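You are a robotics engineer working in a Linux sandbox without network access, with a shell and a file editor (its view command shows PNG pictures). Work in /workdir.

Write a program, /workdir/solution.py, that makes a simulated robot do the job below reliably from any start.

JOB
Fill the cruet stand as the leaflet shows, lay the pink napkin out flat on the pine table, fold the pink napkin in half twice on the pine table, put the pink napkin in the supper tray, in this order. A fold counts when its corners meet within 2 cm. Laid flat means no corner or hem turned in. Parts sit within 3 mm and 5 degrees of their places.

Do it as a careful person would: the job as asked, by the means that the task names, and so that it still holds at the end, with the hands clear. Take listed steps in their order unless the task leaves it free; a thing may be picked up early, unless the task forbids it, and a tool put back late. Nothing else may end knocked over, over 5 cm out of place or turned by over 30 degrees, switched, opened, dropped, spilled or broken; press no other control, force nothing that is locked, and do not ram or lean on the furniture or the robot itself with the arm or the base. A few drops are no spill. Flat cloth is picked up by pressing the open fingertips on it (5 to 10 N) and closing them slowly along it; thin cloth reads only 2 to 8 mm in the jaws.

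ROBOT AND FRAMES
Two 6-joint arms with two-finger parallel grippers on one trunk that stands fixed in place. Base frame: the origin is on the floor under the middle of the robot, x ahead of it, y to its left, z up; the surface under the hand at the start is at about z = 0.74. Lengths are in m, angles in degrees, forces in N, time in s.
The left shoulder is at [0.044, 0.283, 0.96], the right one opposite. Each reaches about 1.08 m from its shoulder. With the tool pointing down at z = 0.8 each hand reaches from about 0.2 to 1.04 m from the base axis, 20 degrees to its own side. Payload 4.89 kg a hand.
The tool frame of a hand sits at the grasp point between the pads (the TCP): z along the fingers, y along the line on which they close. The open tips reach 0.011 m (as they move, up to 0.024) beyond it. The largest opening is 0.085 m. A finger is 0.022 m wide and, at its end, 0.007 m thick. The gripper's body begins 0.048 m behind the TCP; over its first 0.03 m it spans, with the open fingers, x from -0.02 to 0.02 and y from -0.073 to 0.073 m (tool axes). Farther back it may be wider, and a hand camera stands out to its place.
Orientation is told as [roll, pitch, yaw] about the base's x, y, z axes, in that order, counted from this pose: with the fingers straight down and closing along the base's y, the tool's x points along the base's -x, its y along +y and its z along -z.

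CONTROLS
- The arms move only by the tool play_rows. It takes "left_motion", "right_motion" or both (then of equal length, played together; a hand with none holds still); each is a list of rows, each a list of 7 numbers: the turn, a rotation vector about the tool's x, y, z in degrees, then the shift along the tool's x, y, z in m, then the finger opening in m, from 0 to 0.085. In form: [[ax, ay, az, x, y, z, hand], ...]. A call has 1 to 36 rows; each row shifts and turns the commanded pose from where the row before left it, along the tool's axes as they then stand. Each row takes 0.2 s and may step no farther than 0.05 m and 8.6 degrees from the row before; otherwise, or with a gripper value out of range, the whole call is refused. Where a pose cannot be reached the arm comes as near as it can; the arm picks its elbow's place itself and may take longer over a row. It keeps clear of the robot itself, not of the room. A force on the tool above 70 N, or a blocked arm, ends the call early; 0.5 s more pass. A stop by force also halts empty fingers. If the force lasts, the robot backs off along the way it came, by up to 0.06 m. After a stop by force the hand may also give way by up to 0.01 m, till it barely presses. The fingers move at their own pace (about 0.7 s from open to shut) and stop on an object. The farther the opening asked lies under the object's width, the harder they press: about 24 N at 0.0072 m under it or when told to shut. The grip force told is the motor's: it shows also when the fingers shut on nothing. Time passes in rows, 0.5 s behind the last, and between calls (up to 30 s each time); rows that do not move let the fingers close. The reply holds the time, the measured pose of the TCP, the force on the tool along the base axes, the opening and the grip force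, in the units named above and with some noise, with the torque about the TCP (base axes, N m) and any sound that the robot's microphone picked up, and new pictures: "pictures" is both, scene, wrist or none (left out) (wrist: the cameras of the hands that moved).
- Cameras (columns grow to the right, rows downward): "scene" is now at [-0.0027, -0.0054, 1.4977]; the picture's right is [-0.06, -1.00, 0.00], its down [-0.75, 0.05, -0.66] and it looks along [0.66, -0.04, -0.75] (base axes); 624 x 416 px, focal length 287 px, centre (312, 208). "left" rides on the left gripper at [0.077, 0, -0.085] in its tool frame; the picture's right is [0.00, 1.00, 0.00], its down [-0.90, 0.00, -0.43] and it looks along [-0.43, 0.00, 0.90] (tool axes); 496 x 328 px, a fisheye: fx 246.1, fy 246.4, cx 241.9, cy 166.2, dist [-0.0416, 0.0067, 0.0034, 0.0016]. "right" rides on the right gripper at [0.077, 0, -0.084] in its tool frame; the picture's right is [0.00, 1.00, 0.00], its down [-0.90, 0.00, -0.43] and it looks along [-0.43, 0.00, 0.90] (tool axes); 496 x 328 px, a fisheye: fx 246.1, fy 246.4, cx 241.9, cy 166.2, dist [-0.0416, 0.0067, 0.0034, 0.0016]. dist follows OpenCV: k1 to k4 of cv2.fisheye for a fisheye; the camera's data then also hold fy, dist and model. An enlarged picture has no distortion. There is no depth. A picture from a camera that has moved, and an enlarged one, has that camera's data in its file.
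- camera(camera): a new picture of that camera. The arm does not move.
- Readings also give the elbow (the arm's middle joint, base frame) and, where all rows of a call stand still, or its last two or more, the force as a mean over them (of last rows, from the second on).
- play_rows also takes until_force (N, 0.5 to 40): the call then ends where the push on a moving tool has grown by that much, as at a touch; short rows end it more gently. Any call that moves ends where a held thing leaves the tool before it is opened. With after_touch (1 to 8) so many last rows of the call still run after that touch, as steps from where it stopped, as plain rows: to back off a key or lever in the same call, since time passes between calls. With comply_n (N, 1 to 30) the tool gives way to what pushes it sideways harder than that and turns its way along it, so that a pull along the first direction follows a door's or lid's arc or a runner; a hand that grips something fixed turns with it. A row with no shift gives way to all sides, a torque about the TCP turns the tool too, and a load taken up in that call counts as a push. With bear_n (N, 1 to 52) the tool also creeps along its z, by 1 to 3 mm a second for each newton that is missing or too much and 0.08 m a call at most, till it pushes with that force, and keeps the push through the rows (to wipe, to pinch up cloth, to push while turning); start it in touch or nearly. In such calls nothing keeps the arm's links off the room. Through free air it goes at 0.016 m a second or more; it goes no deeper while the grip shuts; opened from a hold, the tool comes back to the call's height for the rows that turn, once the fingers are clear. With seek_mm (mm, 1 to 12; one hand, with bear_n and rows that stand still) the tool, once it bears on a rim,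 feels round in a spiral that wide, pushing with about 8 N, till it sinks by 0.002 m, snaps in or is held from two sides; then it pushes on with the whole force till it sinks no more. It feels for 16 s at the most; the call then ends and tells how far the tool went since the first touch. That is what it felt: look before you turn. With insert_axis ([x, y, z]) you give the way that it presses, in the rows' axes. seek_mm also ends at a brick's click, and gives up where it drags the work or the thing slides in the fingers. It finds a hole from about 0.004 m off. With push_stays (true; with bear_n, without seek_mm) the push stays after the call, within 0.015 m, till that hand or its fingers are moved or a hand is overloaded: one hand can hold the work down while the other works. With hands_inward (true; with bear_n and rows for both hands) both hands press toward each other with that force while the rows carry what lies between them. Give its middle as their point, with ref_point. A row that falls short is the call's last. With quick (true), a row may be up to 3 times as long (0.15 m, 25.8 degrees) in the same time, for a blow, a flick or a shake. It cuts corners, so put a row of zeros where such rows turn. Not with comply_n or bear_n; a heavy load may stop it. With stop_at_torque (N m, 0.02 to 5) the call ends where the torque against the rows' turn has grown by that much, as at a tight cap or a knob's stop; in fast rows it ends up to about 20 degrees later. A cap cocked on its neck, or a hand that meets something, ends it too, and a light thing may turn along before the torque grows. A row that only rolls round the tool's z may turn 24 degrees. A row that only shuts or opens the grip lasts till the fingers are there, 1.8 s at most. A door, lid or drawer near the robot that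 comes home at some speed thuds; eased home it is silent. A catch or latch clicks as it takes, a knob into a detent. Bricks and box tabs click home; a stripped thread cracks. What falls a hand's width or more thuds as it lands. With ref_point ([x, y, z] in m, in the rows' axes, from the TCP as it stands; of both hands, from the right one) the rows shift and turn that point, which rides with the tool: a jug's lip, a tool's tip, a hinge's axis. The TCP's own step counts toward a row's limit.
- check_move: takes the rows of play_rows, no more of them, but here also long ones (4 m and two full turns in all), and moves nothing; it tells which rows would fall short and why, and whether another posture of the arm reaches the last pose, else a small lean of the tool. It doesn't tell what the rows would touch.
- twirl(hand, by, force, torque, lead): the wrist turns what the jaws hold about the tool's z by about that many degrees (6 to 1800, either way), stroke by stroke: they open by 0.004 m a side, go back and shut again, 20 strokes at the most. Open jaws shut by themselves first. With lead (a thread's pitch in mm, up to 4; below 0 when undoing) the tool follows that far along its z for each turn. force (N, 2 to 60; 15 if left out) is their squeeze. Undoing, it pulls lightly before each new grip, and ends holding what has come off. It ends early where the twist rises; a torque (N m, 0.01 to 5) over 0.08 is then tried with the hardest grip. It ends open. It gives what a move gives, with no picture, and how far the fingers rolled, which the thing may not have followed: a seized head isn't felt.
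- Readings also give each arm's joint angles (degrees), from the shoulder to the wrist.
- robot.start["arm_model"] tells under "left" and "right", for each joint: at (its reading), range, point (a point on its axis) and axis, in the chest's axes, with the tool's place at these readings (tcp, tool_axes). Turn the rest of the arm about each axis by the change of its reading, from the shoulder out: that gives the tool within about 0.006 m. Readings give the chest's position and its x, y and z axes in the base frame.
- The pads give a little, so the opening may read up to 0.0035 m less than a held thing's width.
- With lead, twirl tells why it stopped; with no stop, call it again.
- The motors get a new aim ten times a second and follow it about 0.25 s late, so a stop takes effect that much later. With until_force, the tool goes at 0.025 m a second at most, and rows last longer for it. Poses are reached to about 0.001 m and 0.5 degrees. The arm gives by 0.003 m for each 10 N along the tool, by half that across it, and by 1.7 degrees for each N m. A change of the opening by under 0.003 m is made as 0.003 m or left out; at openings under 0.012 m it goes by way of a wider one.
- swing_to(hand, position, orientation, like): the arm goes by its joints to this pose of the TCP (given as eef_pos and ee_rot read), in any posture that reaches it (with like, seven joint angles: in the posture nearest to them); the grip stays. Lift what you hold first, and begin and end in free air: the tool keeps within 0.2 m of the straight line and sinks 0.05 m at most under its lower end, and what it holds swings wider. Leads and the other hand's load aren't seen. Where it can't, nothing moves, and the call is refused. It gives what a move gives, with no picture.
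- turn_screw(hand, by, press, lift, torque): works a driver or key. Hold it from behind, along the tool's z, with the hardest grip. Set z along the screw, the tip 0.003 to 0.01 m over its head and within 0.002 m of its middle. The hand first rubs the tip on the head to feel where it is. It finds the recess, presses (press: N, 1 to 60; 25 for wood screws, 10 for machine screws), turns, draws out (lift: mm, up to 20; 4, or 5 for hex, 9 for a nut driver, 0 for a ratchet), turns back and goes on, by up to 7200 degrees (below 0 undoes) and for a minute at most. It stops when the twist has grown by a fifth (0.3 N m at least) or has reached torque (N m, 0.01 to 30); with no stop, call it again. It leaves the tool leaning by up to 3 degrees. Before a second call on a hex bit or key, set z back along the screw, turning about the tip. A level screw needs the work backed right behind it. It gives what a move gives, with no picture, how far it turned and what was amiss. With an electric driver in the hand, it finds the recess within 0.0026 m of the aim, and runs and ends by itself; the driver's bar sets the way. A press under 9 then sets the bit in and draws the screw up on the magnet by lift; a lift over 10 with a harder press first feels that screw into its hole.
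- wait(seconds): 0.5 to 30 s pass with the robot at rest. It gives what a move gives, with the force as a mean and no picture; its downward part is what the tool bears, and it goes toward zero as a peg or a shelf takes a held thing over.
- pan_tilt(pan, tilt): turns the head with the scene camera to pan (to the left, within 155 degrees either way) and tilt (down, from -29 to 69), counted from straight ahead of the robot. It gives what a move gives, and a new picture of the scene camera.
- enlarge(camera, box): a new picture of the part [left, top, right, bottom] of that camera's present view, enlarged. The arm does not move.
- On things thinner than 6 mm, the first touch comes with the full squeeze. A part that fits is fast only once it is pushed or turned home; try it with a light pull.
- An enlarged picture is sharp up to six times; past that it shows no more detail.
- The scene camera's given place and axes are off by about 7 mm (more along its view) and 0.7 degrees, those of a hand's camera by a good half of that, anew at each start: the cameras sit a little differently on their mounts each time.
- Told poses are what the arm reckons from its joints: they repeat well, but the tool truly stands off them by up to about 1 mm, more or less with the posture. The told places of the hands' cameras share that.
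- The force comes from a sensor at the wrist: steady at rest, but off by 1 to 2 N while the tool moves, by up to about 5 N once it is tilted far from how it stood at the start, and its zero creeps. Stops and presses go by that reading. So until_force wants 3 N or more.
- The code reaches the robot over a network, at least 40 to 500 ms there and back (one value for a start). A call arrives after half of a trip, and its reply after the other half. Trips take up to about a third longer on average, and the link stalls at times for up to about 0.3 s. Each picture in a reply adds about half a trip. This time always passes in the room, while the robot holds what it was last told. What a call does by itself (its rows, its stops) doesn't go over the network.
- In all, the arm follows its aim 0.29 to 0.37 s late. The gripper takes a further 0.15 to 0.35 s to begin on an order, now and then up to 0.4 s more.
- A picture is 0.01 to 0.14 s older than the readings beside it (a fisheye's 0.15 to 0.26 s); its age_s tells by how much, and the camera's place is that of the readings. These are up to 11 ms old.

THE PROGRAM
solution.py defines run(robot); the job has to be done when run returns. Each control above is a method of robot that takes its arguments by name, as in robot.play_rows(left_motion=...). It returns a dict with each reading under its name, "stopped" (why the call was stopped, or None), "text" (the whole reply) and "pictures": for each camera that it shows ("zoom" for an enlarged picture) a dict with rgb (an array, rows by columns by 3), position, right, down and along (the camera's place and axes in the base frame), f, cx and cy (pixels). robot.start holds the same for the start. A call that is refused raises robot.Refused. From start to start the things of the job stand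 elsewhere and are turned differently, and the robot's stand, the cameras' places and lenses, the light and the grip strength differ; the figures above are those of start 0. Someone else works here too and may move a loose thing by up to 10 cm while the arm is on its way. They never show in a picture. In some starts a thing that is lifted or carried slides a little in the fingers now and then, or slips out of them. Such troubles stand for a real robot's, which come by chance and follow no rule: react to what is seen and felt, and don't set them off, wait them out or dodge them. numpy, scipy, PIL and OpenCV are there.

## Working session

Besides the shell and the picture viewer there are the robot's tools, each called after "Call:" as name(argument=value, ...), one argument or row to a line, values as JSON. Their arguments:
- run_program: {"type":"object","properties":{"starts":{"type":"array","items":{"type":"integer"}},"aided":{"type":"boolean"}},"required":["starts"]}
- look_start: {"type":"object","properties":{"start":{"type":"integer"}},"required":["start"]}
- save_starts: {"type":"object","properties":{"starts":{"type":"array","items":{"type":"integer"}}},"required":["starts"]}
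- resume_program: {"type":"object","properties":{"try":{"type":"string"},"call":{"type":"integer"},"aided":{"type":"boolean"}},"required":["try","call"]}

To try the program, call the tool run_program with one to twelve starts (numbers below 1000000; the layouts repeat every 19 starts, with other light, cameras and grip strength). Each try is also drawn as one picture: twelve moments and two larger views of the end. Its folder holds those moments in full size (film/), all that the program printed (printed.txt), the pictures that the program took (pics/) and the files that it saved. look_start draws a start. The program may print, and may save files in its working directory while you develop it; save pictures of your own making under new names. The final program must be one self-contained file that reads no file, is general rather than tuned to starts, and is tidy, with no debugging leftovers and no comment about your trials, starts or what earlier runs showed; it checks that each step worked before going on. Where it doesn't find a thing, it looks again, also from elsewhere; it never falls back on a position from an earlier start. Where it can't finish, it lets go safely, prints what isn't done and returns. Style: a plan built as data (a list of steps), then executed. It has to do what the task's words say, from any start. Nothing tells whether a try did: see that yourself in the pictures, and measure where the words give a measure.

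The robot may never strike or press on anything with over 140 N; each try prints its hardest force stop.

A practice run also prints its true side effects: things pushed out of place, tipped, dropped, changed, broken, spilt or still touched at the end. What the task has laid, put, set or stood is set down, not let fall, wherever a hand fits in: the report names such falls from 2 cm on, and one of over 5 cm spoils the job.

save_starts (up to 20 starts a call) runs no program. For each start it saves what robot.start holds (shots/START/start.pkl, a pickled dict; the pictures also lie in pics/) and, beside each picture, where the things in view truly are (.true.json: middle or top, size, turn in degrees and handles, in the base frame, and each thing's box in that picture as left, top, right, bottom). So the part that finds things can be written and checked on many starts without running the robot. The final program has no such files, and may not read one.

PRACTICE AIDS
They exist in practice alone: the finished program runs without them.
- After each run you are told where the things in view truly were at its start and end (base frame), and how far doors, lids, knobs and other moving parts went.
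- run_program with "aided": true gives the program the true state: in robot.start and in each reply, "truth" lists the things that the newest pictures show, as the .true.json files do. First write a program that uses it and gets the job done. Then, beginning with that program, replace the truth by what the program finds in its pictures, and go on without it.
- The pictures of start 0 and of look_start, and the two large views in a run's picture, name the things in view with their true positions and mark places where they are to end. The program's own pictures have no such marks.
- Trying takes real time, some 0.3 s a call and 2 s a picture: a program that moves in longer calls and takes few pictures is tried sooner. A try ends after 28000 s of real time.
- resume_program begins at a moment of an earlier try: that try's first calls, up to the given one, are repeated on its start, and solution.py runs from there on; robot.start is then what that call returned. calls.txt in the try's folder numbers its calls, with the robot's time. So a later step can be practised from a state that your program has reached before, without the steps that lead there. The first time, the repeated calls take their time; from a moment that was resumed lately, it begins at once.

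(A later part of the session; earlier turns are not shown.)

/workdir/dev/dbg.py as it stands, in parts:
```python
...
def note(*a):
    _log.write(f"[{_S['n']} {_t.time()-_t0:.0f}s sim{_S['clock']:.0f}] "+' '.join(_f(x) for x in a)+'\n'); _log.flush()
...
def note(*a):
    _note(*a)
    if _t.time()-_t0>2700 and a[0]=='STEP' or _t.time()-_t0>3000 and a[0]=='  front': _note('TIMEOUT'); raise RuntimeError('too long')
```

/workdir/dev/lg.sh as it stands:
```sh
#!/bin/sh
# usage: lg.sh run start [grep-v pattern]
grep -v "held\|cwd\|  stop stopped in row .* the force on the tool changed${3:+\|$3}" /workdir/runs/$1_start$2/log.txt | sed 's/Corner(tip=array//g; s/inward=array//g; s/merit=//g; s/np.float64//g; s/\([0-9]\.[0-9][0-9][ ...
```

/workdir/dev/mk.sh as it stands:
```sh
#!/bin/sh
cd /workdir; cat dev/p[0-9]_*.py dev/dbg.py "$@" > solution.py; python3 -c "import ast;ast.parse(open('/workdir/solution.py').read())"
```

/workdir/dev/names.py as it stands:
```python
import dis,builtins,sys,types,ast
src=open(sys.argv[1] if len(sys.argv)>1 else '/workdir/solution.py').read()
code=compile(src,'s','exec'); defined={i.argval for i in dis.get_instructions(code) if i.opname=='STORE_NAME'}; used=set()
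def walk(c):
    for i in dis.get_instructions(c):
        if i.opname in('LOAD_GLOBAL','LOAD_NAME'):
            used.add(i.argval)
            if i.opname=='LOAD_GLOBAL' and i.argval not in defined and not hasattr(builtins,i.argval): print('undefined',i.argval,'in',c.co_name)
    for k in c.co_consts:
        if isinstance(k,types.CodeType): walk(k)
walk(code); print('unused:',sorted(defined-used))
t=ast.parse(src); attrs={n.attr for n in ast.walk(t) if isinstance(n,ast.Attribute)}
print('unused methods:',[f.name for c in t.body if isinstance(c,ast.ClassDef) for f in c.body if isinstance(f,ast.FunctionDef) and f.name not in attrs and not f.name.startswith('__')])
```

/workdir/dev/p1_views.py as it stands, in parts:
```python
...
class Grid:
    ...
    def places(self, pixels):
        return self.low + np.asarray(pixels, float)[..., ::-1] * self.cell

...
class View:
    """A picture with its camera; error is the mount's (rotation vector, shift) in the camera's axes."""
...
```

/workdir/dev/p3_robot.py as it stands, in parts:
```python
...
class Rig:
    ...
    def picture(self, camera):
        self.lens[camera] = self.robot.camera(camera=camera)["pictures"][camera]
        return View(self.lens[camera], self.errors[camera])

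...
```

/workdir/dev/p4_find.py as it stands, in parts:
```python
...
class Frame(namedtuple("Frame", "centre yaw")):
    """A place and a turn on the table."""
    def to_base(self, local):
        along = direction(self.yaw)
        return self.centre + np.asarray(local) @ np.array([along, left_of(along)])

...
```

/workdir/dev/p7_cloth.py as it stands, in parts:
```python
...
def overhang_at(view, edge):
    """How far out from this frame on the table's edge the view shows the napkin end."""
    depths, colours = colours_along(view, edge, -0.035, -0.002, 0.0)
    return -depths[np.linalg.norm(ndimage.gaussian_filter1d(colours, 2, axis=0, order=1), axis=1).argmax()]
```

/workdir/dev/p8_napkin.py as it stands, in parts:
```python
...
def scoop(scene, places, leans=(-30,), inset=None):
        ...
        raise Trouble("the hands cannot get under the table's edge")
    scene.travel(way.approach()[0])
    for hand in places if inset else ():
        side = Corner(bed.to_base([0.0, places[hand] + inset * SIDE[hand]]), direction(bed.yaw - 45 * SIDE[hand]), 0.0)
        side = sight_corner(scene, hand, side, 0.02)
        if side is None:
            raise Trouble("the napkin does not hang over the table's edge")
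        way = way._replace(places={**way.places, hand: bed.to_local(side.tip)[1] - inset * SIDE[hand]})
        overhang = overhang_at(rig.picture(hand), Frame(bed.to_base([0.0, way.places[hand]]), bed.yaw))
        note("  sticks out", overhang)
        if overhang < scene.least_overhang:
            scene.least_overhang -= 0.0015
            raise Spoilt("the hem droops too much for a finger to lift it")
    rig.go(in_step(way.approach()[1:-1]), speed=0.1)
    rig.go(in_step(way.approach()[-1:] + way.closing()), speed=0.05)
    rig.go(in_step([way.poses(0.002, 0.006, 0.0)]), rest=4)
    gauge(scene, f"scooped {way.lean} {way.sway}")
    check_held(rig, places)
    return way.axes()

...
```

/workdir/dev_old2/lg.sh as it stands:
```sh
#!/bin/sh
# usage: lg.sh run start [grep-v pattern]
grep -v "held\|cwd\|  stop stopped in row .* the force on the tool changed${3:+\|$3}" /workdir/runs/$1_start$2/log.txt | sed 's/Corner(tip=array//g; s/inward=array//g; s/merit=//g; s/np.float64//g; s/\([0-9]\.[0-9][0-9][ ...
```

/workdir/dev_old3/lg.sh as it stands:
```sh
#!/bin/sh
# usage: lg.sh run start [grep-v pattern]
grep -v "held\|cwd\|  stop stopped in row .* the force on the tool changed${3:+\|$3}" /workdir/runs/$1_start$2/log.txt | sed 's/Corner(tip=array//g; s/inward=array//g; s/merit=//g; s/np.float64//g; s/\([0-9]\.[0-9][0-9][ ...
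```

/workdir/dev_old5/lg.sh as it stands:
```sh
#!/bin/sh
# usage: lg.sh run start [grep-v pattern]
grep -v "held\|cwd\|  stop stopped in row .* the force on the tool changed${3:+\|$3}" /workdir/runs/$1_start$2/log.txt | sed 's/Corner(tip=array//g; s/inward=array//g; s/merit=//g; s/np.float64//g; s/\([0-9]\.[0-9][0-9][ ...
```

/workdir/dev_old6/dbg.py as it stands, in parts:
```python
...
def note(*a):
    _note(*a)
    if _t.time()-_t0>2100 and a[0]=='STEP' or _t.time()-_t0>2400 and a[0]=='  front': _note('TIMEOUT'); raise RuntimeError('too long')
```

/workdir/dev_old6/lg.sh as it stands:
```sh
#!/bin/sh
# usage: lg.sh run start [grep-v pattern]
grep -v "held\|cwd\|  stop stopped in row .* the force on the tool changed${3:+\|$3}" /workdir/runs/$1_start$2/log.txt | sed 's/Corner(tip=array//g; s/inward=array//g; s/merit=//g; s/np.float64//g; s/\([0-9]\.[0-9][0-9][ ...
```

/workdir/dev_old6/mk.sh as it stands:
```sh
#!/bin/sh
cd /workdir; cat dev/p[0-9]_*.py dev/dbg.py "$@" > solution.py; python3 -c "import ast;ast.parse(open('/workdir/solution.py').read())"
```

Call:
resume_program(
  try="051_start4",
  call=264,
  aided=true,
)

```text
start 4: the program ran to its end; ended at 715 s after 169 calls; force stops 0; side effects: none; picture: runs/057_start4/film.png
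truly, at the start (base frame, m): cruet stand middle [0.784, 0.389, 0.779], turned -109.0 degrees; salt pot middle [0.591, 0.169, 0.773], turned -102.0 degrees; pepper pot middle [0.583, 0.302, 0.773], turned 34.0 degrees; vinegar bottle middle [0.543, 0.388, 0.789], turned -69.0 degrees; oil bottle middle [0.605, 0.377, 0.789], turned 178.0 degrees; mustard pot middle [0.623, 0.569, 0.761], turned 112.0 degrees; mustard lid middle [0.455, 0.445, 0.753], turned -162.0 degrees; pink napkin middle [0.556, 0.035, 0.76], its own corners [[0.59, 0.12, 0.741], [0.626, 0.009, 0.741], [0.524, -0.072, 0.741], [0.423, 0.09, 0.741]], 30% lying open; pine table top [0.75, 0.03, 0.74], turned -90.0 degrees; supper tray top [0.707, -0.247, 0.744], turned -99.0 degrees; supper tray middle [0.707, -0.247, 0.749], turned -99.0 degrees
truly, at the end (base frame, m): cruet stand middle [0.784, 0.389, 0.779], turned -109.0 degrees; salt pot middle [0.812, 0.483, 0.781], turned -29.0 degrees; pepper pot middle [0.797, 0.439, 0.781], turned -116.0 degrees; vinegar bottle middle [0.783, 0.394, 0.797], turned -75.0 degrees; oil bottle middle [0.766, 0.346, 0.797], turned -155.0 degrees; mustard pot middle [0.749, 0.299, 0.769], turned 148.0 degrees; mustard lid middle [0.749, 0.299, 0.796], turned -92.0 degrees; pink napkin middle [0.704, -0.244, 0.747], its own corners [[0.644, -0.165, 0.752], [0.64, -0.157, 0.745], [0.643, -0.16, 0.753], [0.655, -0.162, 0.752]], 27% lying open; pine table top [0.75, 0.03, 0.74], turned -90.0 degrees; supper tray top [0.707, -0.247, 0.744], turned -99.0 degrees
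Could not fold the napkin in half: the hem droops too much for a finger to lift it.
undone []
```

```bash
cd /workdir; W=190 dev/lg.sh 057 4 | grep -v "  find\|  stand \|shape? [12]\|  tray 0\|corner seen" | cut -c1-200 | tail -n +9
```

```text
[4 11s] STEP lay the napkin out flat
[4 11s] STEP fold the napkin in half
[8 19s]   sticks out 0.020
[10 21s]   sticks out 0.011
[10 21s] PRINT Could not fold the napkin in half: the hem droops too much for a finger to lift it.
[10 21s] STEP make room for the napkin
[18 38s]   bed Frame(centre=array([0.400,0.079]),yaw=(0.095)) 0.024 [0. 0.]
[18 38s] STEP lay the napkin out flat
[21 43s] CLOTH area 1.087 open 0.98 top 0.746 [[381,236,-9],[389,-76,-15],[695,-79,2],[694,230,1]] gaps [312,445,313,306,432,309]
[21 43s]   overhang 0.019
[23 51s] CLOTH area 1.065 open 0.98 top 0.746 [[381,236,-9],[389,-76,-15],[695,-79,2],[694,230,1]] gaps [312,445,313,306,432,309]
[23 51s]   beside 0
[31 76s] CLOTH area 1.098 open 1 top 0.746 [[415,235,1],[417,-77,1],[730,-81,2],[730,230,1]] gaps [312,446,315,313,438,311]
[31 76s]   shape? 0 [308,315,313,317] [2,4] 4
[31 76s]   shape? 0 [308,315,313,317] [2,4] 4
[31 76s]   front Frame(centre=array([0.415,0.076]),yaw=0.542) 0.256 1.015 False 0
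[33 82s] CLOTH area 0.741 open 1 top 0.746 [[415,235,1],[417,-77,1],[730,-81,2],[730,230,1]] gaps [312,446,315,313,438,311]
[33 82s]   beside 0
[44 129s]   TRUE scooped -30 0 [[389,231,31],[394,-56,21],[687,-82,2],[691,228,1]] gaps [287,433,304,295,411,310] top 0.771 tips [[402,208,7],[403,-48,6]]
[46 159s]   taut 0.264
[49 195s]   lean 30
[54 217s] CLOTH area 1.105 open 1 top 0.758 [[734,240,1],[733,-64,13],[423,-80,1],[419,230,7]] gaps [304,446,315,311,430,310]
[54 217s]   shape? 0 [312,324,312,311] [3,7] 8
[54 217s] STEP fold the napkin in half
[57 221s] CLOTH area 1.105 open 1 top 0.758 [[734,240,1],[733,-64,13],[423,-80,1],[419,230,7]] gaps [304,446,315,311,430,310]
[57 221s]   shape? 0 [312,324,312,311] [3,7] 8
[69 260s]   sticks out 0.019
[71 263s]   sticks out 0.019
[75 281s]   TRUE scooped -30 0 [[694,239,1],[686,-66,13],[390,-69,29],[391,231,27]] gaps [305,434,304,296,419,300] top 0.769 tips [[402,206,7],[403,-45,7]]
[77 285s]   bites [0.029 0.028] 0.058
[85 339s]   lean 45 gaps [0.005 0.    ]
[86 341s]   TRUE landed [[644,238,1],[636,-68,4],[628,-64,34],[627,236,32]] gaps [306,304,35,31,305,300] top 0.774 tips [[612,211,16],[610,-41,16]]
[91 356s] CLOTH area 0.555 open 0.51 top 0.755 [[644,238,1],[637,-70,1],[631,-70,15],[635,237,2]] gaps [308,309,9,15,307,307]
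[91 356s]   top stripe 0.06 0.058 [317,160,316,152] -0.005
[91 356s]   crease 0.020
[91 356s]   crease 0.025
[91 356s] STEP fold the napkin in half again
[94 360s] CLOTH area 0.555 open 0.51 top 0.755 [[644,238,1],[637,-70,1],[631,-70,15],[635,237,2]] gaps [308,309,9,15,307,307]
[103 414s]   TRUE turned [[386,164,-6],[693,153,1],[692,147,15],[385,154,-5]] gaps [307,307,10,15,308,308] top 0.755 tips [[418,80,57],[655,80,55]]
[107 421s]   sticks out 0.019
[109 423s]   sticks out 0.022
[113 448s]   TRUE scooped -30 0 [[391,159,27],[688,154,1],[687,148,15],[390,148,30]] gaps [298,296,11,15,299,297] top 0.771 tips [[403,145,7],[402,25,6]]
[115 451s]   bites [0.032 0.027] 0.077
[123 516s]   lean 45 gaps [0.     0.007]
[124 518s]   TRUE landed [[621,152,34],[635,162,1],[630,159,12],[622,141,34]] gaps [37,25,11,12,41,30] top 0.775 tips [[605,137,16],[613,19,16]]
[129 539s] CLOTH area 0.281 open 0.26 top 0.757 [[632,156,9],[635,163,1],[632,159,9],[636,147,5]] gaps [11,3,11,9,17,13]
[129 539s]   top stripe 0.082 0.077 [159,155,161,156] -0.005
[129 539s]   crease 0.027
[129 539s]   crease 0.017
[129 539s] STEP turn the napkin's open corner to the table's edge
[132 544s] CLOTH area 0.281 open 0.26 top 0.757 [[632,156,9],[635,163,1],[632,159,9],[636,147,5]] gaps [11,3,11,9,17,13]
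[132 544s]   corner 0.235 0.082 -0.04 0.030
[134 553s] CLOTH area 0.221 open 0.26 top 0.757 [[632,156,9],[635,163,1],[632,159,9],[636,147,5]] gaps [11,3,11,9,17,13]
[134 553s]   beside 0
[140 599s]   TRUE slid [[383,39,6],[381,37,-8],[381,38,5],[388,48,5]] gaps [14,2,10,13,18,12] top 0.757 tips [[480,460,196],[486,39,47]]
[140 599s] STEP put the tray back,if it was moved aside
[140 599s] STEP put the napkin in the tray
[146 612s] CLOTH area 0.057 open 0.27 top 0.757 [[383,39,6],[381,37,-8],[381,38,5],[388,48,5]] gaps [14,2,10,13,18,12]
[146 612s]   in tray [-243,185] [-144,-103]
[149 619s] CLOTH area 0.291 open 0.27 top 0.757 [[383,39,6],[381,37,-8],[381,38,5],[388,48,5]] gaps [14,2,10,13,18,12]
[149 619s]   corner -0.024 -0.037 -0.04 0.030
[155 649s]   TRUE scooped -40 0 [[388,39,27],[386,40,27],[387,37,26],[392,48,21]] gaps [2,2,12,3,12,13] top 0.767 tips [[479,461,196],[403,43,8]]
[159 700s]   TRUE hanging [[792,-369,253],[793,-366,256],[791,-368,255],[799,-363,248]] gaps [4,2,10,3,10,12] top 0.996 tips [[479,461,196],[795,-365,230]]
[161 744s]   TRUE laid [[652,-174,39],[653,-171,39],[651,-174,38],[661,-171,35]] gaps [3,1,10,4,9,11] top 0.779 tips [[479,461,196],[664,-183,20]]
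[169 772s] CLOTH area 0.304 open 0.27 top 0.761 [[644,-165,12],[640,-157,5],[643,-160,13],[655,-162,12]] gaps [11,5,11,9,17,12]
[169 772s]   in tray [8,1] [49,38]
[169 772s] PRINT undone []
[169 772s] END
```

```bash
cd /workdir; python3 - <<'E'
def sub(f,a,b):
    s=open(f).read(); assert s.count(a)==1,(f,a,s.count(a)); open(f,'w').write(s.replace(a,b))
sub('dev/p8_napkin.py','''        note("  sticks out", overhang_at(rig.picture(hand), Frame(bed.to_base([0.0, way.places[hand]]), bed.yaw)))
        if overhang_at(View(rig.lens[hand], rig.errors[hand]), Frame(bed.to_base([0.0, way.places[hand]]), bed.yaw)) < scene.least_overhang:
''','''        overhang = overhang_at(rig.picture(hand), Frame(bed.to_base([0.0, way.places[hand]]), bed.yaw))
        note("  sticks out", overhang)
        if overhang < scene.least_overhang:
''')
E
sed -i 's/_t.time()-_t0>2100/_t.time()-_t0>2700/; s/_t.time()-_t0>2400/_t.time()-_t0>3000/' dev/dbg.py; sh dev/mk.sh; python3 dev/names.py; ls runs | tail -3
```

```text
unused: ['START', '__doc__', 'jaws', 'snapshot']
unused methods: []
055_start4
056_start4
057_start4
```

Call:
run_program(
  starts=[13,14,15,18,23,36],
  aided=true,
)

```text
start 13: the program ran to its end; ended at 382 s after 181 calls; force stops 0; side effects: none; picture: runs/058_start13/film.png
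truly, at the start (base frame, m): cruet stand middle [0.74, 0.368, 0.779], turned 32.0 degrees; salt pot middle [0.658, 0.21, 0.773], turned -3.0 degrees; pepper pot middle [0.473, 0.244, 0.773], turned -36.0 degrees; vinegar bottle middle [0.572, 0.472, 0.789], turned -13.0 degrees; oil bottle middle [0.463, 0.382, 0.789], turned -51.0 degrees; mustard pot middle [0.466, 0.123, 0.761], turned 125.0 degrees; mustard lid middle [0.572, 0.126, 0.753], turned 80.0 degrees; pink napkin middle [0.629, -0.057, 0.759], its own corners [[0.625, 0.011, 0.746], [0.701, -0.057, 0.741], [0.617, -0.174, 0.741], [0.5, -0.049, 0.741]], 27% lying open; pine table top [0.75, -0.07, 0.74], turned -90.0 degrees; supper tray top [0.714, -0.387, 0.744], turned -94.0 degrees; supper tray middle [0.714, -0.387, 0.749], turned -94.0 degrees; cruet leaflet middle [0.904, 0.001, 0.873], turned -78.0 degrees
truly, at the end (base frame, m): 
Could not set the mustard pot in its place in the cruet stand: stopped in row 5 (left hand): the held thing left the tool; the commanded pose is now the measured one.
Could not set the mustard pot in its place in the cruet stand: the mustard pot is not where it was.
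Could not set the mustard pot in its place in the cruet stand: the mustard pot does not stand upright.
Could not set the mustard pot in its place in the cruet stand: the mustard pot is not where it was.
Not done: set the mustard pot in its place in the cruet stand; set the mustard lid in its place in the cruet stand; make room for the napkin; lay the napkin out flat; fold the napkin in half; fold the napkin in half again; turn the napkin's open corner to the table's edge; put the tray back, if it was moved aside; put the napkin in the tray.

start 14: the program ran to its end; ended at 621 s after 353 calls; force stops 0; side effects: none; picture: runs/058_start14/film.png
truly, at the start (base frame, m): cruet stand middle [0.832, 0.41, 0.779], turned -97.0 degrees; salt pot middle [0.576, 0.492, 0.773], turned 70.0 degrees; pepper pot middle [0.611, 0.146, 0.773], turned 166.0 degrees; vinegar bottle middle [0.679, 0.576, 0.789], turned -28.0 degrees; oil bottle middle [0.641, 0.448, 0.789], turned -58.0 degrees; mustard pot middle [0.675, 0.352, 0.761], turned -14.0 degrees; mustard lid middle [0.679, 0.232, 0.753], turned 19.0 degrees; pink napkin middle [0.682, -0.047, 0.756], its own corners [[0.701, 0.04, 0.741], [0.745, -0.08, 0.741], [0.645, -0.164, 0.741], [0.554, -0.008, 0.741]], 28% lying open; pine table top [0.8, 0.03, 0.74], turned -90.0 degrees; supper tray top [0.741, -0.358, 0.744], turned -108.0 degrees; supper tray middle [0.741, -0.358, 0.749], turned -108.0 degrees; cruet leaflet middle [1.014, 0.192, 0.873], turned -86.0 degrees
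truly, at the end (base frame, m): cruet stand middle [0.832, 0.41, 0.779], turned -97.0 degrees; salt pot middle [0.841, 0.508, 0.781], turned 70.0 degrees; pepper pot middle [0.835, 0.463, 0.781], turned 96.0 degrees; vinegar bottle middle [0.829, 0.414, 0.797], turned -28.0 degrees; oil bottle middle [0.823, 0.365, 0.797], turned -20.0 degrees; mustard pot middle [0.816, 0.314, 0.769], turned 35.0 degrees; mustard lid middle [0.816, 0.314, 0.796], turned 99.0 degrees; pink napkin middle [0.737, -0.355, 0.747], its own corners [[0.686, -0.265, 0.752], [0.689, -0.261, 0.745], [0.694, -0.262, 0.75], [0.69, -0.267, 0.751]], 27% lying open; pine table top [0.8, 0.03, 0.74], turned -90.0 degrees; supper tray top [0.741, -0.358, 0.744], turned -108.0 degrees
The job is done.

start 15: the program ran to its end; ended at 670 s after 376 calls; force stops 0; side effects: none; picture: runs/058_start15/film.png
truly, at the start (base frame, m): cruet stand middle [0.847, 0.229, 0.779], turned 65.0 degrees; salt pot middle [0.74, 0.415, 0.773], turned -68.0 degrees; pepper pot middle [0.721, 0.084, 0.773], turned -103.0 degrees; vinegar bottle middle [0.62, 0.276, 0.789], turned 34.0 degrees; oil bottle middle [0.807, -0.034, 0.789], turned 109.0 degrees; mustard pot middle [0.592, 0.101, 0.761], turned 79.0 degrees; mustard lid middle [0.547, 0.252, 0.753], turned 69.0 degrees; pink napkin middle [0.69, -0.058, 0.758], its own corners [[0.693, 0.03, 0.741], [0.741, -0.095, 0.741], [0.635, -0.18, 0.741], [0.545, -0.027, 0.742]], 36% lying open; pine table top [0.85, -0.07, 0.74], turned -90.0 degrees; supper tray top [0.792, -0.404, 0.744], turned -110.0 degrees; supper tray middle [0.792, -0.404, 0.749], turned -110.0 degrees
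truly, at the end (base frame, m): cruet stand middle [0.847, 0.229, 0.779], turned 65.0 degrees; salt pot middle [0.807, 0.139, 0.781], turned -68.0 degrees; pepper pot middle [0.827, 0.178, 0.781], turned -93.0 degrees; vinegar bottle middle [0.846, 0.224, 0.797], turned 14.0 degrees; oil bottle middle [0.869, 0.269, 0.797], turned 139.0 degrees; mustard pot middle [0.889, 0.315, 0.769], turned 109.0 degrees; mustard lid middle [0.89, 0.315, 0.796], turned 129.0 degrees; pink napkin middle [0.802, -0.406, 0.747], its own corners [[0.758, -0.313, 0.745], [0.759, -0.31, 0.748], [0.756, -0.311, 0.747], [0.76, -0.314, 0.746]], 26% lying open; pine table top [0.85, -0.07, 0.74], turned -90.0 degrees; supper tray top [0.792, -0.413, 0.744], turned -110.0 degrees
The job is done.

start 18: the program ran to its end; ended at 623 s after 357 calls; force stops 0; side effects: none; picture: runs/058_start18/film.png
truly, at the start (base frame, m): cruet stand middle [0.808, 0.457, 0.779], turned 102.0 degrees; salt pot middle [0.701, 0.538, 0.773], turned -94.0 degrees; pepper pot middle [0.917, 0.312, 0.773], turned 61.0 degrees; vinegar bottle middle [0.749, 0.208, 0.789], turned 133.0 degrees; oil bottle middle [0.544, 0.444, 0.789], turned 173.0 degrees; mustard pot middle [0.62, 0.491, 0.761], turned 141.0 degrees; mustard lid middle [0.659, 0.393, 0.753], turned 117.0 degrees; pink napkin middle [0.75, -0.007, 0.758], its own corners [[0.78, 0.066, 0.741], [0.82, -0.047, 0.741], [0.669, -0.109, 0.741], [0.615, 0.026, 0.742]], 29% lying open; pine table top [0.85, 0.03, 0.74], turned -90.0 degrees; supper tray top [0.854, -0.25, 0.744], turned -67.0 degrees
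truly, at the end (base frame, m): cruet stand middle [0.808, 0.457, 0.779], turned 102.0 degrees; salt pot middle [0.831, 0.361, 0.781], turned -94.0 degrees; pepper pot middle [0.821, 0.405, 0.781], turned 11.0 degrees; vinegar bottle middle [0.813, 0.452, 0.797], turned 142.0 degrees; oil bottle middle [0.8, 0.502, 0.797], turned -126.0 degrees; mustard pot middle [0.791, 0.55, 0.769], turned 101.0 degrees; mustard lid middle [0.791, 0.55, 0.796], turned 47.0 degrees; pink napkin middle [0.866, -0.257, 0.747], its own corners [[0.819, -0.348, 0.748], [0.821, -0.35, 0.746], [0.818, -0.351, 0.745], [0.824, -0.348, 0.752]], 26% lying open; pine table top [0.85, 0.03, 0.74], turned -90.0 degrees; supper tray top [0.854, -0.25, 0.744], turned -67.0 degrees
The job is done.

start 23: the program ran to its end; ended at 625 s after 334 calls; force stops 0; side effects: none; picture: runs/058_start23/film.png
truly, at the start (base frame, m): cruet stand middle [0.784, 0.389, 0.779], turned -109.0 degrees; salt pot middle [0.591, 0.169, 0.773], turned -102.0 degrees; pepper pot middle [0.583, 0.302, 0.773], turned 34.0 degrees; vinegar bottle middle [0.543, 0.388, 0.789], turned -69.0 degrees; oil bottle middle [0.605, 0.377, 0.789], turned 178.0 degrees; mustard pot middle [0.623, 0.569, 0.761], turned 112.0 degrees; mustard lid middle [0.455, 0.445, 0.753], turned -162.0 degrees; pink napkin middle [0.556, 0.035, 0.76], its own corners [[0.59, 0.12, 0.741], [0.626, 0.009, 0.741], [0.524, -0.072, 0.741], [0.423, 0.09, 0.741]], 30% lying open; pine table top [0.75, 0.03, 0.74], turned -90.0 degrees; supper tray top [0.707, -0.247, 0.744], turned -99.0 degrees; supper tray middle [0.707, -0.247, 0.749], turned -99.0 degrees
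truly, at the end (base frame, m): cruet stand middle [0.784, 0.389, 0.779], turned -109.0 degrees; salt pot middle [0.811, 0.482, 0.781], turned -32.0 degrees; pepper pot middle [0.799, 0.44, 0.781], turned -117.0 degrees; vinegar bottle middle [0.782, 0.395, 0.797], turned -79.0 degrees; oil bottle middle [0.767, 0.346, 0.797], turned -152.0 degrees; mustard pot middle [0.75, 0.298, 0.769], turned 151.0 degrees; mustard lid middle [0.75, 0.298, 0.796], turned -92.0 degrees; pink napkin middle [0.708, -0.24, 0.746], its own corners [[0.646, -0.161, 0.753], [0.646, -0.155, 0.745], [0.647, -0.156, 0.746], [0.651, -0.162, 0.751]], 26% lying open; pine table top [0.75, 0.03, 0.74], turned -90.0 degrees; supper tray top [0.707, -0.247, 0.744], turned -99.0 degrees
The job is done.

start 36: the program ran to its end; ended at 596 s after 374 calls; force stops 0; side effects: none; picture: runs/058_start36/film.png
truly, at the start (base frame, m): cruet stand middle [0.754, 0.204, 0.779], turned 78.0 degrees; salt pot middle [0.53, 0.459, 0.773], turned -42.0 degrees; pepper pot middle [0.639, 0.284, 0.773], turned -81.0 degrees; vinegar bottle middle [0.536, 0.204, 0.789], turned -84.0 degrees; oil bottle middle [0.534, 0.377, 0.789], turned -144.0 degrees; mustard pot middle [0.45, 0.233, 0.761], turned -104.0 degrees; mustard lid middle [0.788, 0.406, 0.753], turned 5.0 degrees; pink napkin middle [0.576, -0.026, 0.759], its own corners [[0.611, 0.08, 0.741], [0.649, -0.048, 0.741], [0.505, -0.126, 0.741], [0.445, 0.018, 0.741]], 30% lying open; pine table top [0.75, 0.03, 0.74], turned -90.0 degrees; supper tray top [0.664, -0.344, 0.744], turned -89.0 degrees; supper tray middle [0.664, -0.344, 0.749], turned -89.0 degrees
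truly, at the end (base frame, m): cruet stand middle [0.754, 0.204, 0.779], turned 78.0 degrees; salt pot middle [0.735, 0.107, 0.781], turned -2.0 degrees; pepper pot middle [0.746, 0.152, 0.781], turned -161.0 degrees; vinegar bottle middle [0.755, 0.198, 0.797], turned -93.0 degrees; oil bottle middle [0.765, 0.247, 0.797], turned -104.0 degrees; mustard pot middle [0.776, 0.297, 0.769], turned -65.0 degrees; mustard lid middle [0.776, 0.297, 0.796], turned 75.0 degrees; pink napkin middle [0.662, -0.345, 0.746], its own corners [[0.583, -0.278, 0.746], [0.58, -0.277, 0.745], [0.586, -0.279, 0.75], [0.582, -0.287, 0.75]], 26% lying open; pine table top [0.75, 0.03, 0.74], turned -90.0 degrees; supper tray top [0.667, -0.352, 0.744], turned -89.0 degrees
The job is done.
```

```bash
cd /workdir; ls runs | tail -20; ls runs/058_start13; wc -l dev/p*.py dev/dbg.py; cat runs/058_start13/log.txt | cut -c1-220 | head -120
```

```text
050_start5
050_start6
051_start10
051_start11
051_start4
051_start7
051_start8
051_start9
052_start4
053_start4
054_start4
055_start4
056_start4
057_start4
058_start13
058_start14
058_start15
058_start18
058_start23
058_start36
calls.txt
film
film.png
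log.txt
moves.txt
pics
printed.txt
solution.py
state.pkl
truth.json
   165 dev/p1_views.py
   112 dev/p2_calib.py
   215 dev/p3_robot.py
   475 dev/p4_find.py
   246 dev/p5_scene.py
   292 dev/p6_cruet.py
   192 dev/p7_cloth.py
   639 dev/p8_napkin.py
    66 dev/p9_plan.py
    79 dev/dbg.py
  2481 total
[0 0s sim0] cwd /workdir/runs/058_start13
[0 0s sim0] STEP look over the table
[20 159s sim33] calibrated 0.96639967 [ 0.4142  0.3673 -0.0509]
[24 199s sim33]   tray 0.989 Frame(centre=array([ 0.7207, -0.3882]), yaw=-3.0) None
[24 199s sim33]   stand 0.4226 Frame(centre=array([0.7367, 0.3698]), yaw=33.0)
[24 200s sim33]   stand 0.9239 Frame(centre=array([0.7379, 0.3689]), yaw=32.08264171866449)
[24 200s sim33]   find oil bottle [(0.8, [463, 382], ''), (0.64, [444, 366], 'L')]
[24 200s sim33]   find pepper pot [(0.59, [473, 246], ''), (0.41, [452, 232], 'L'), (0.26, [803, -274], ''), (0.26, [803, -274], ''), (0.26, [633, -264], ''), (0.18, [799, -266], 'L'), (0.17, [822, -262], 'L'), (0.17, [6
[24 200s sim33]   find vinegar bottle [(0.72, [571, 472], ''), (0.67, [558, 460], 'L'), (0.16, [793, 402], ''), (0.16, [711, 348], ''), (0.1, [651, 302], 'L'), (0.09, [783, 392], 'L'), (0.09, [737, 364], 'L'), (0.09, [64
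[24 201s sim33]   find mustard pot [(0.87, [467, 124], ''), (0.76, [447, 118], 'L'), (0.52, [566, 104], 'L'), (0.5, [553, 122], '')]
[24 201s sim33]   find mustard lid [(0.78, [571, 126], ''), (0.5, [465, 122], '')]
[24 201s sim33]   find salt pot [(0.84, [659, 210], ''), (0.72, [642, 204], 'L'), (0.65, [649, 18], 'L'), (0.59, [519, -60], ''), (0.57, [665, -4], ''), (0.56, [707, -70], 'L'), (0.56, [507, -87], 'L'), (0.45, [697, -62]
[24 201s sim33] STEP set the salt pot in its place in the cruet stand
[26 211s sim77] look salt pot [0.6578 0.2091 0.74  ] 0.9737
[31 223s sim89] grip salt pot 0.032
[32 225s sim89] held salt pot [0.6582 0.2092 0.74  ] 0.9091 [0, 0, 0]
[35 237s sim94] hole salt pot [0.6575 0.3134 0.748 ] 31.93 0.9386
[39 248s sim100] hole salt pot [0.6575 0.3135 0.748 ] 31.93 0.8913
[42 260s sim108]   stop stopped in row 16 (left hand): the force on the tool changed by as much as was asked; the commanded pose now lies on the row's line, as far along as the tool got []
[42 260s sim108] down salt pot [ 0.0001 -0.0003 -0.0001]
[47 272s sim116] seated salt pot [-0.0006 -0.0006  0.    ] 0.9487
[47 272s sim116] STEP set the pepper pot in its place in the cruet stand
[49 276s sim120] look pepper pot [0.4724 0.2442 0.74  ] 0.8684
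[54 289s sim132] grip pepper pot 0.032
[55 291s sim132] held pepper pot [0.4729 0.2449 0.74  ] 0.8721 [0, 1, 0]
[58 302s sim138] hole pepper pot [0.6955 0.3368 0.748 ] 32.51 0.8191
[62 309s sim144] hole pepper pot [0.6947 0.3368 0.748 ] 34.2 0.5319
[65 322s sim152]   stop stopped in row 16 (left hand): the force on the tool changed by as much as was asked; the commanded pose now lies on the row's line, as far along as the tool got []
[65 322s sim152] down pepper pot [-0.0002  0.0006  0.0001]
[70 330s sim159] seated pepper pot [-0.001   0.0001  0.    ] 0.859
[70 330s sim159] STEP set the vinegar bottle in its place in the cruet stand
[72 335s sim163] look vinegar bottle [0.571  0.4717 0.74  ] 0.9236
[77 348s sim173] grip vinegar bottle 0.0184
[78 350s sim173] held vinegar bottle [0.5711 0.4721 0.74  ] 0.8455 [0, 0, 0]
[81 362s sim179] hole vinegar bottle [0.736  0.3631 0.748 ] 31.85 0.8438
[85 371s sim185] hole vinegar bottle [0.7367 0.3622 0.748 ] 32.52 0.7798
[88 381s sim192]   stop stopped in row 14 (left hand): the force on the tool changed by as much as was asked; the commanded pose now lies on the row's line, as far along as the tool got []
[88 381s sim192] down vinegar bottle [0.0003 0.0008 0.0047]
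[89 385s sim194]   stop stopped in row 4 (left hand): the force on the tool changed by as much as was asked; the commanded pose now lies on the row's line, as far along as the tool got []
[89 385s sim194] pushed vinegar bottle [0.0004 0.0007 0.0047]
[94 396s sim201] seated vinegar bottle [-0.0002  0.      0.    ] 0.8056
[94 396s sim201] STEP set the oil bottle in its place in the cruet stand
[96 401s sim205] look oil bottle [0.4623 0.3813 0.74  ] 0.9167
[101 412s sim215] grip oil bottle 0.0189
[102 414s sim215] held oil bottle [0.4626 0.3815 0.74  ] 0.8929 [0, 0, 0]
[105 426s sim221] hole oil bottle [0.7788 0.389  0.748 ] 31.7 0.8317
[109 435s sim227] hole oil bottle [0.779  0.3889 0.748 ] 32 0.8243
[112 446s sim234]   stop stopped in row 13 (left hand): the force on the tool changed by as much as was asked; the commanded pose now lies on the row's line, as far along as the tool got []
[112 446s sim234] down oil bottle [ 0.001  -0.0002  0.0052]
[113 450s sim236]   stop stopped in row 4 (left hand): the force on the tool changed by as much as was asked; the commanded pose now lies on the row's line, as far along as the tool got []
[113 450s sim236] pushed oil bottle [ 0.0012 -0.0002  0.0052]
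[118 460s sim243] seated oil bottle [ 0.0002 -0.0006  0.    ] 0.9537
[118 460s sim243] STEP set the mustard pot in its place in the cruet stand
[120 467s sim248] look mustard pot [0.4657 0.1227 0.74  ] 0.9474
[125 482s sim260] grip mustard pot 0.0396
[126 484s sim260] held mustard pot [0.4658 0.1225 0.74  ] 0.9726 [0, 0, 0]
[127 488s sim263]   stop stopped in row 5 (left hand): the held thing left the tool; the commanded pose is now the measured one []
[127 488s sim263] PRINT Could not set the mustard pot in its place in the cruet stand: stopped in row 5 (left hand): the held thing left the tool; the commanded pose is now the measured one.
[127 488s sim263] STEP set the mustard pot in its place in the cruet stand
[134 503s sim272]   tray 0.989 Frame(centre=array([ 0.7207, -0.3882]), yaw=-3.0) None
[134 504s sim272]   stand 0.4867 Frame(centre=array([0.7367, 0.3678]), yaw=31.5)
[134 504s sim272]   find mustard lid [(0.78, [571, 126], ''), (0.37, [471, 62], '')]
[134 504s sim272]   find mustard pot [(0.83, [467, 41], 'L'), (0.63, [465, 62], ''), (0.52, [566, 104], 'L'), (0.51, [553, 122], '')]
[136 513s sim280]   find mustard pot [(0.84, [467, 40], 'L'), (0.66, [463, 63], ''), (0.47, [549, 119], ''), (0.44, [568, 104], 'L')]
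[136 513s sim280] fallen Stance(foot=array([0.4667, 0.0411, 0.76  ]), axes=array([[ 0., -1.,  0.],
       [ 0.,  0.,  1.],
       [-1.,  0.,  0.]])) Stance(foot=array([0.4667, 0.0403, 0.76  ]), axes=array([[ 0., -1.,  0.],
       [ 0.,  0.,  1.],
       [-1.,  0.,  0.]]))
[141 533s sim296] grip mustard pot 0.0393
[145 563s sim310]   stop stopped in row 1 (left hand): the force on the tool changed by as much as was asked; the commanded pose now lies on the row's line, as far along as the tool got []
[145 563s sim310] set on table Stance(foot=array([0.48  , 0.4797, 0.7389]), axes=array([[-1.    , -0.0002, -0.0052],
       [ 0.0002, -1.    , -0.0026],
       [-0.0052, -0.0026,  1.    ]]))
[153 583s sim321]   tray 0.989 Frame(centre=array([ 0.7207, -0.3882]), yaw=-3.0) None
[153 584s sim321]   stand 0.4841 Frame(centre=array([0.7367, 0.3678]), yaw=31.5)
[153 584s sim321]   find mustard lid [(0.78, [571, 126], ''), (0.53, [475, 476], '')]
[153 584s sim321]   find mustard pot [(0.93, [477, 478], ''), (0.83, [464, 465], 'L'), (0.52, [566, 104], 'L'), (0.5, [553, 122], '')]
[155 590s sim328] look mustard pot [0.4791 0.4802 0.74  ] 0.5702
[155 590s sim328] PRINT Could not set the mustard pot in its place in the cruet stand: the mustard pot is not where it was.
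[155 590s sim328] STEP set the mustard pot in its place in the cruet stand
[160 601s sim334]   tray 0.989 Frame(centre=array([ 0.7207, -0.3882]), yaw=-3.0) None
[160 601s sim334]   stand 0.4847 Frame(centre=array([0.7367, 0.3678]), yaw=31.5)
[160 601s sim334]   find mustard lid [(0.78, [571, 126], ''), (0.54, [499, 500], '')]
[160 601s sim334]   find mustard pot [(0.83, [464, 465], 'L'), (0.52, [566, 104], 'L'), (0.5, [553, 122], '')]
[162 609s sim342]   find mustard pot [(0.88, [479, 480], ''), (0.68, [491, 463], 'L')]
[162 609s sim342] fallen Stance(foot=array([0.464 , 0.4652, 0.76  ]), axes=array([[ 0.    , -0.7071,  0.7071],
       [ 0.    ,  0.7071,  0.7071],
       [-1.    ,  0.    ,  0.    ]])) Stance(foot=array([0.4793, 0.4804, 0.74  ]), axes=array([[1., 0., 0.],
       [0., 1., 0.],
       [0., 0., 1.]]))
[167 621s sim348]   tray 0.9891 Frame(centre=array([ 0.7207, -0.3882]), yaw=-3.0) None
[167 622s sim348]   stand 0.4831 Frame(centre=array([0.7367, 0.3678]), yaw=31.5)
[167 622s sim348]   find mustard lid [(0.78, [571, 126], ''), (0.53, [475, 476], '')]
[167 622s sim348]   find mustard pot [(0.52, [566, 104], 'L'), (0.5, [553, 122], '')]
[167 622s sim348] PRINT Could not set the mustard pot in its place in the cruet stand: the mustard pot does not stand upright.
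[167 622s sim348] STEP set the mustard pot in its place in the cruet stand
[170 629s sim348]   tray 0.989 Frame(centre=array([ 0.7207, -0.3882]), yaw=-3.0) None
[170 629s sim348]   stand 0.4829 Frame(centre=array([0.7367, 0.3678]), yaw=31.5)
[170 629s sim348]   find mustard lid [(0.78, [571, 126], ''), (0.54, [499, 500], '')]
[170 630s sim348]   find mustard pot [(0.52, [566, 104], 'L'), (0.5, [553, 122], '')]
[172 638s sim360]   find mustard pot [(0.64, [564, 125], ''), (0.54, [573, 105], 'L')]
[172 638s sim360] fallen Stance(foot=array([0.5661, 0.1038, 0.76  ]), axes=array([[-0.    , -0.9659, -0.2588],
       [ 0.    , -0.2588,  0.9659],
       [-1.    ,  0.    ,  0.    ]])) Stance(foot=array([0.5643, 0.1248, 0.74  ]), axes=array([[1., 0., 0.],
       [0., 1., 0.],
       [0., 0., 1.]]))
[177 650s sim367]   tray 0.989 Frame(centre=array([ 0.7207, -0.3882]), yaw=-3.0) None
[177 651s sim367]   stand 0.4842 Frame(centre=array([0.7367, 0.3678]), yaw=31.5)
[177 651s sim367]   find mustard lid [(0.78, [571, 126], ''), (0.54, [499, 500], '')]
[177 651s sim367]   find mustard pot [(0.5, [553, 122], '')]
[179 659s sim375] look mustard pot [0.5561 0.1241 0.74  ] 0.2895
[179 659s sim375] PRINT Could not set the mustard pot in its place in the cruet stand: the mustard pot is not where it was.
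[181 665s sim382] PRINT Not done: set the mustard pot in its place in the cruet stand; set the mustard lid in its place in the cruet stand; make room for the napkin; lay the napkin out flat; fold the napkin in half; fold
[181 665s sim382] END
```

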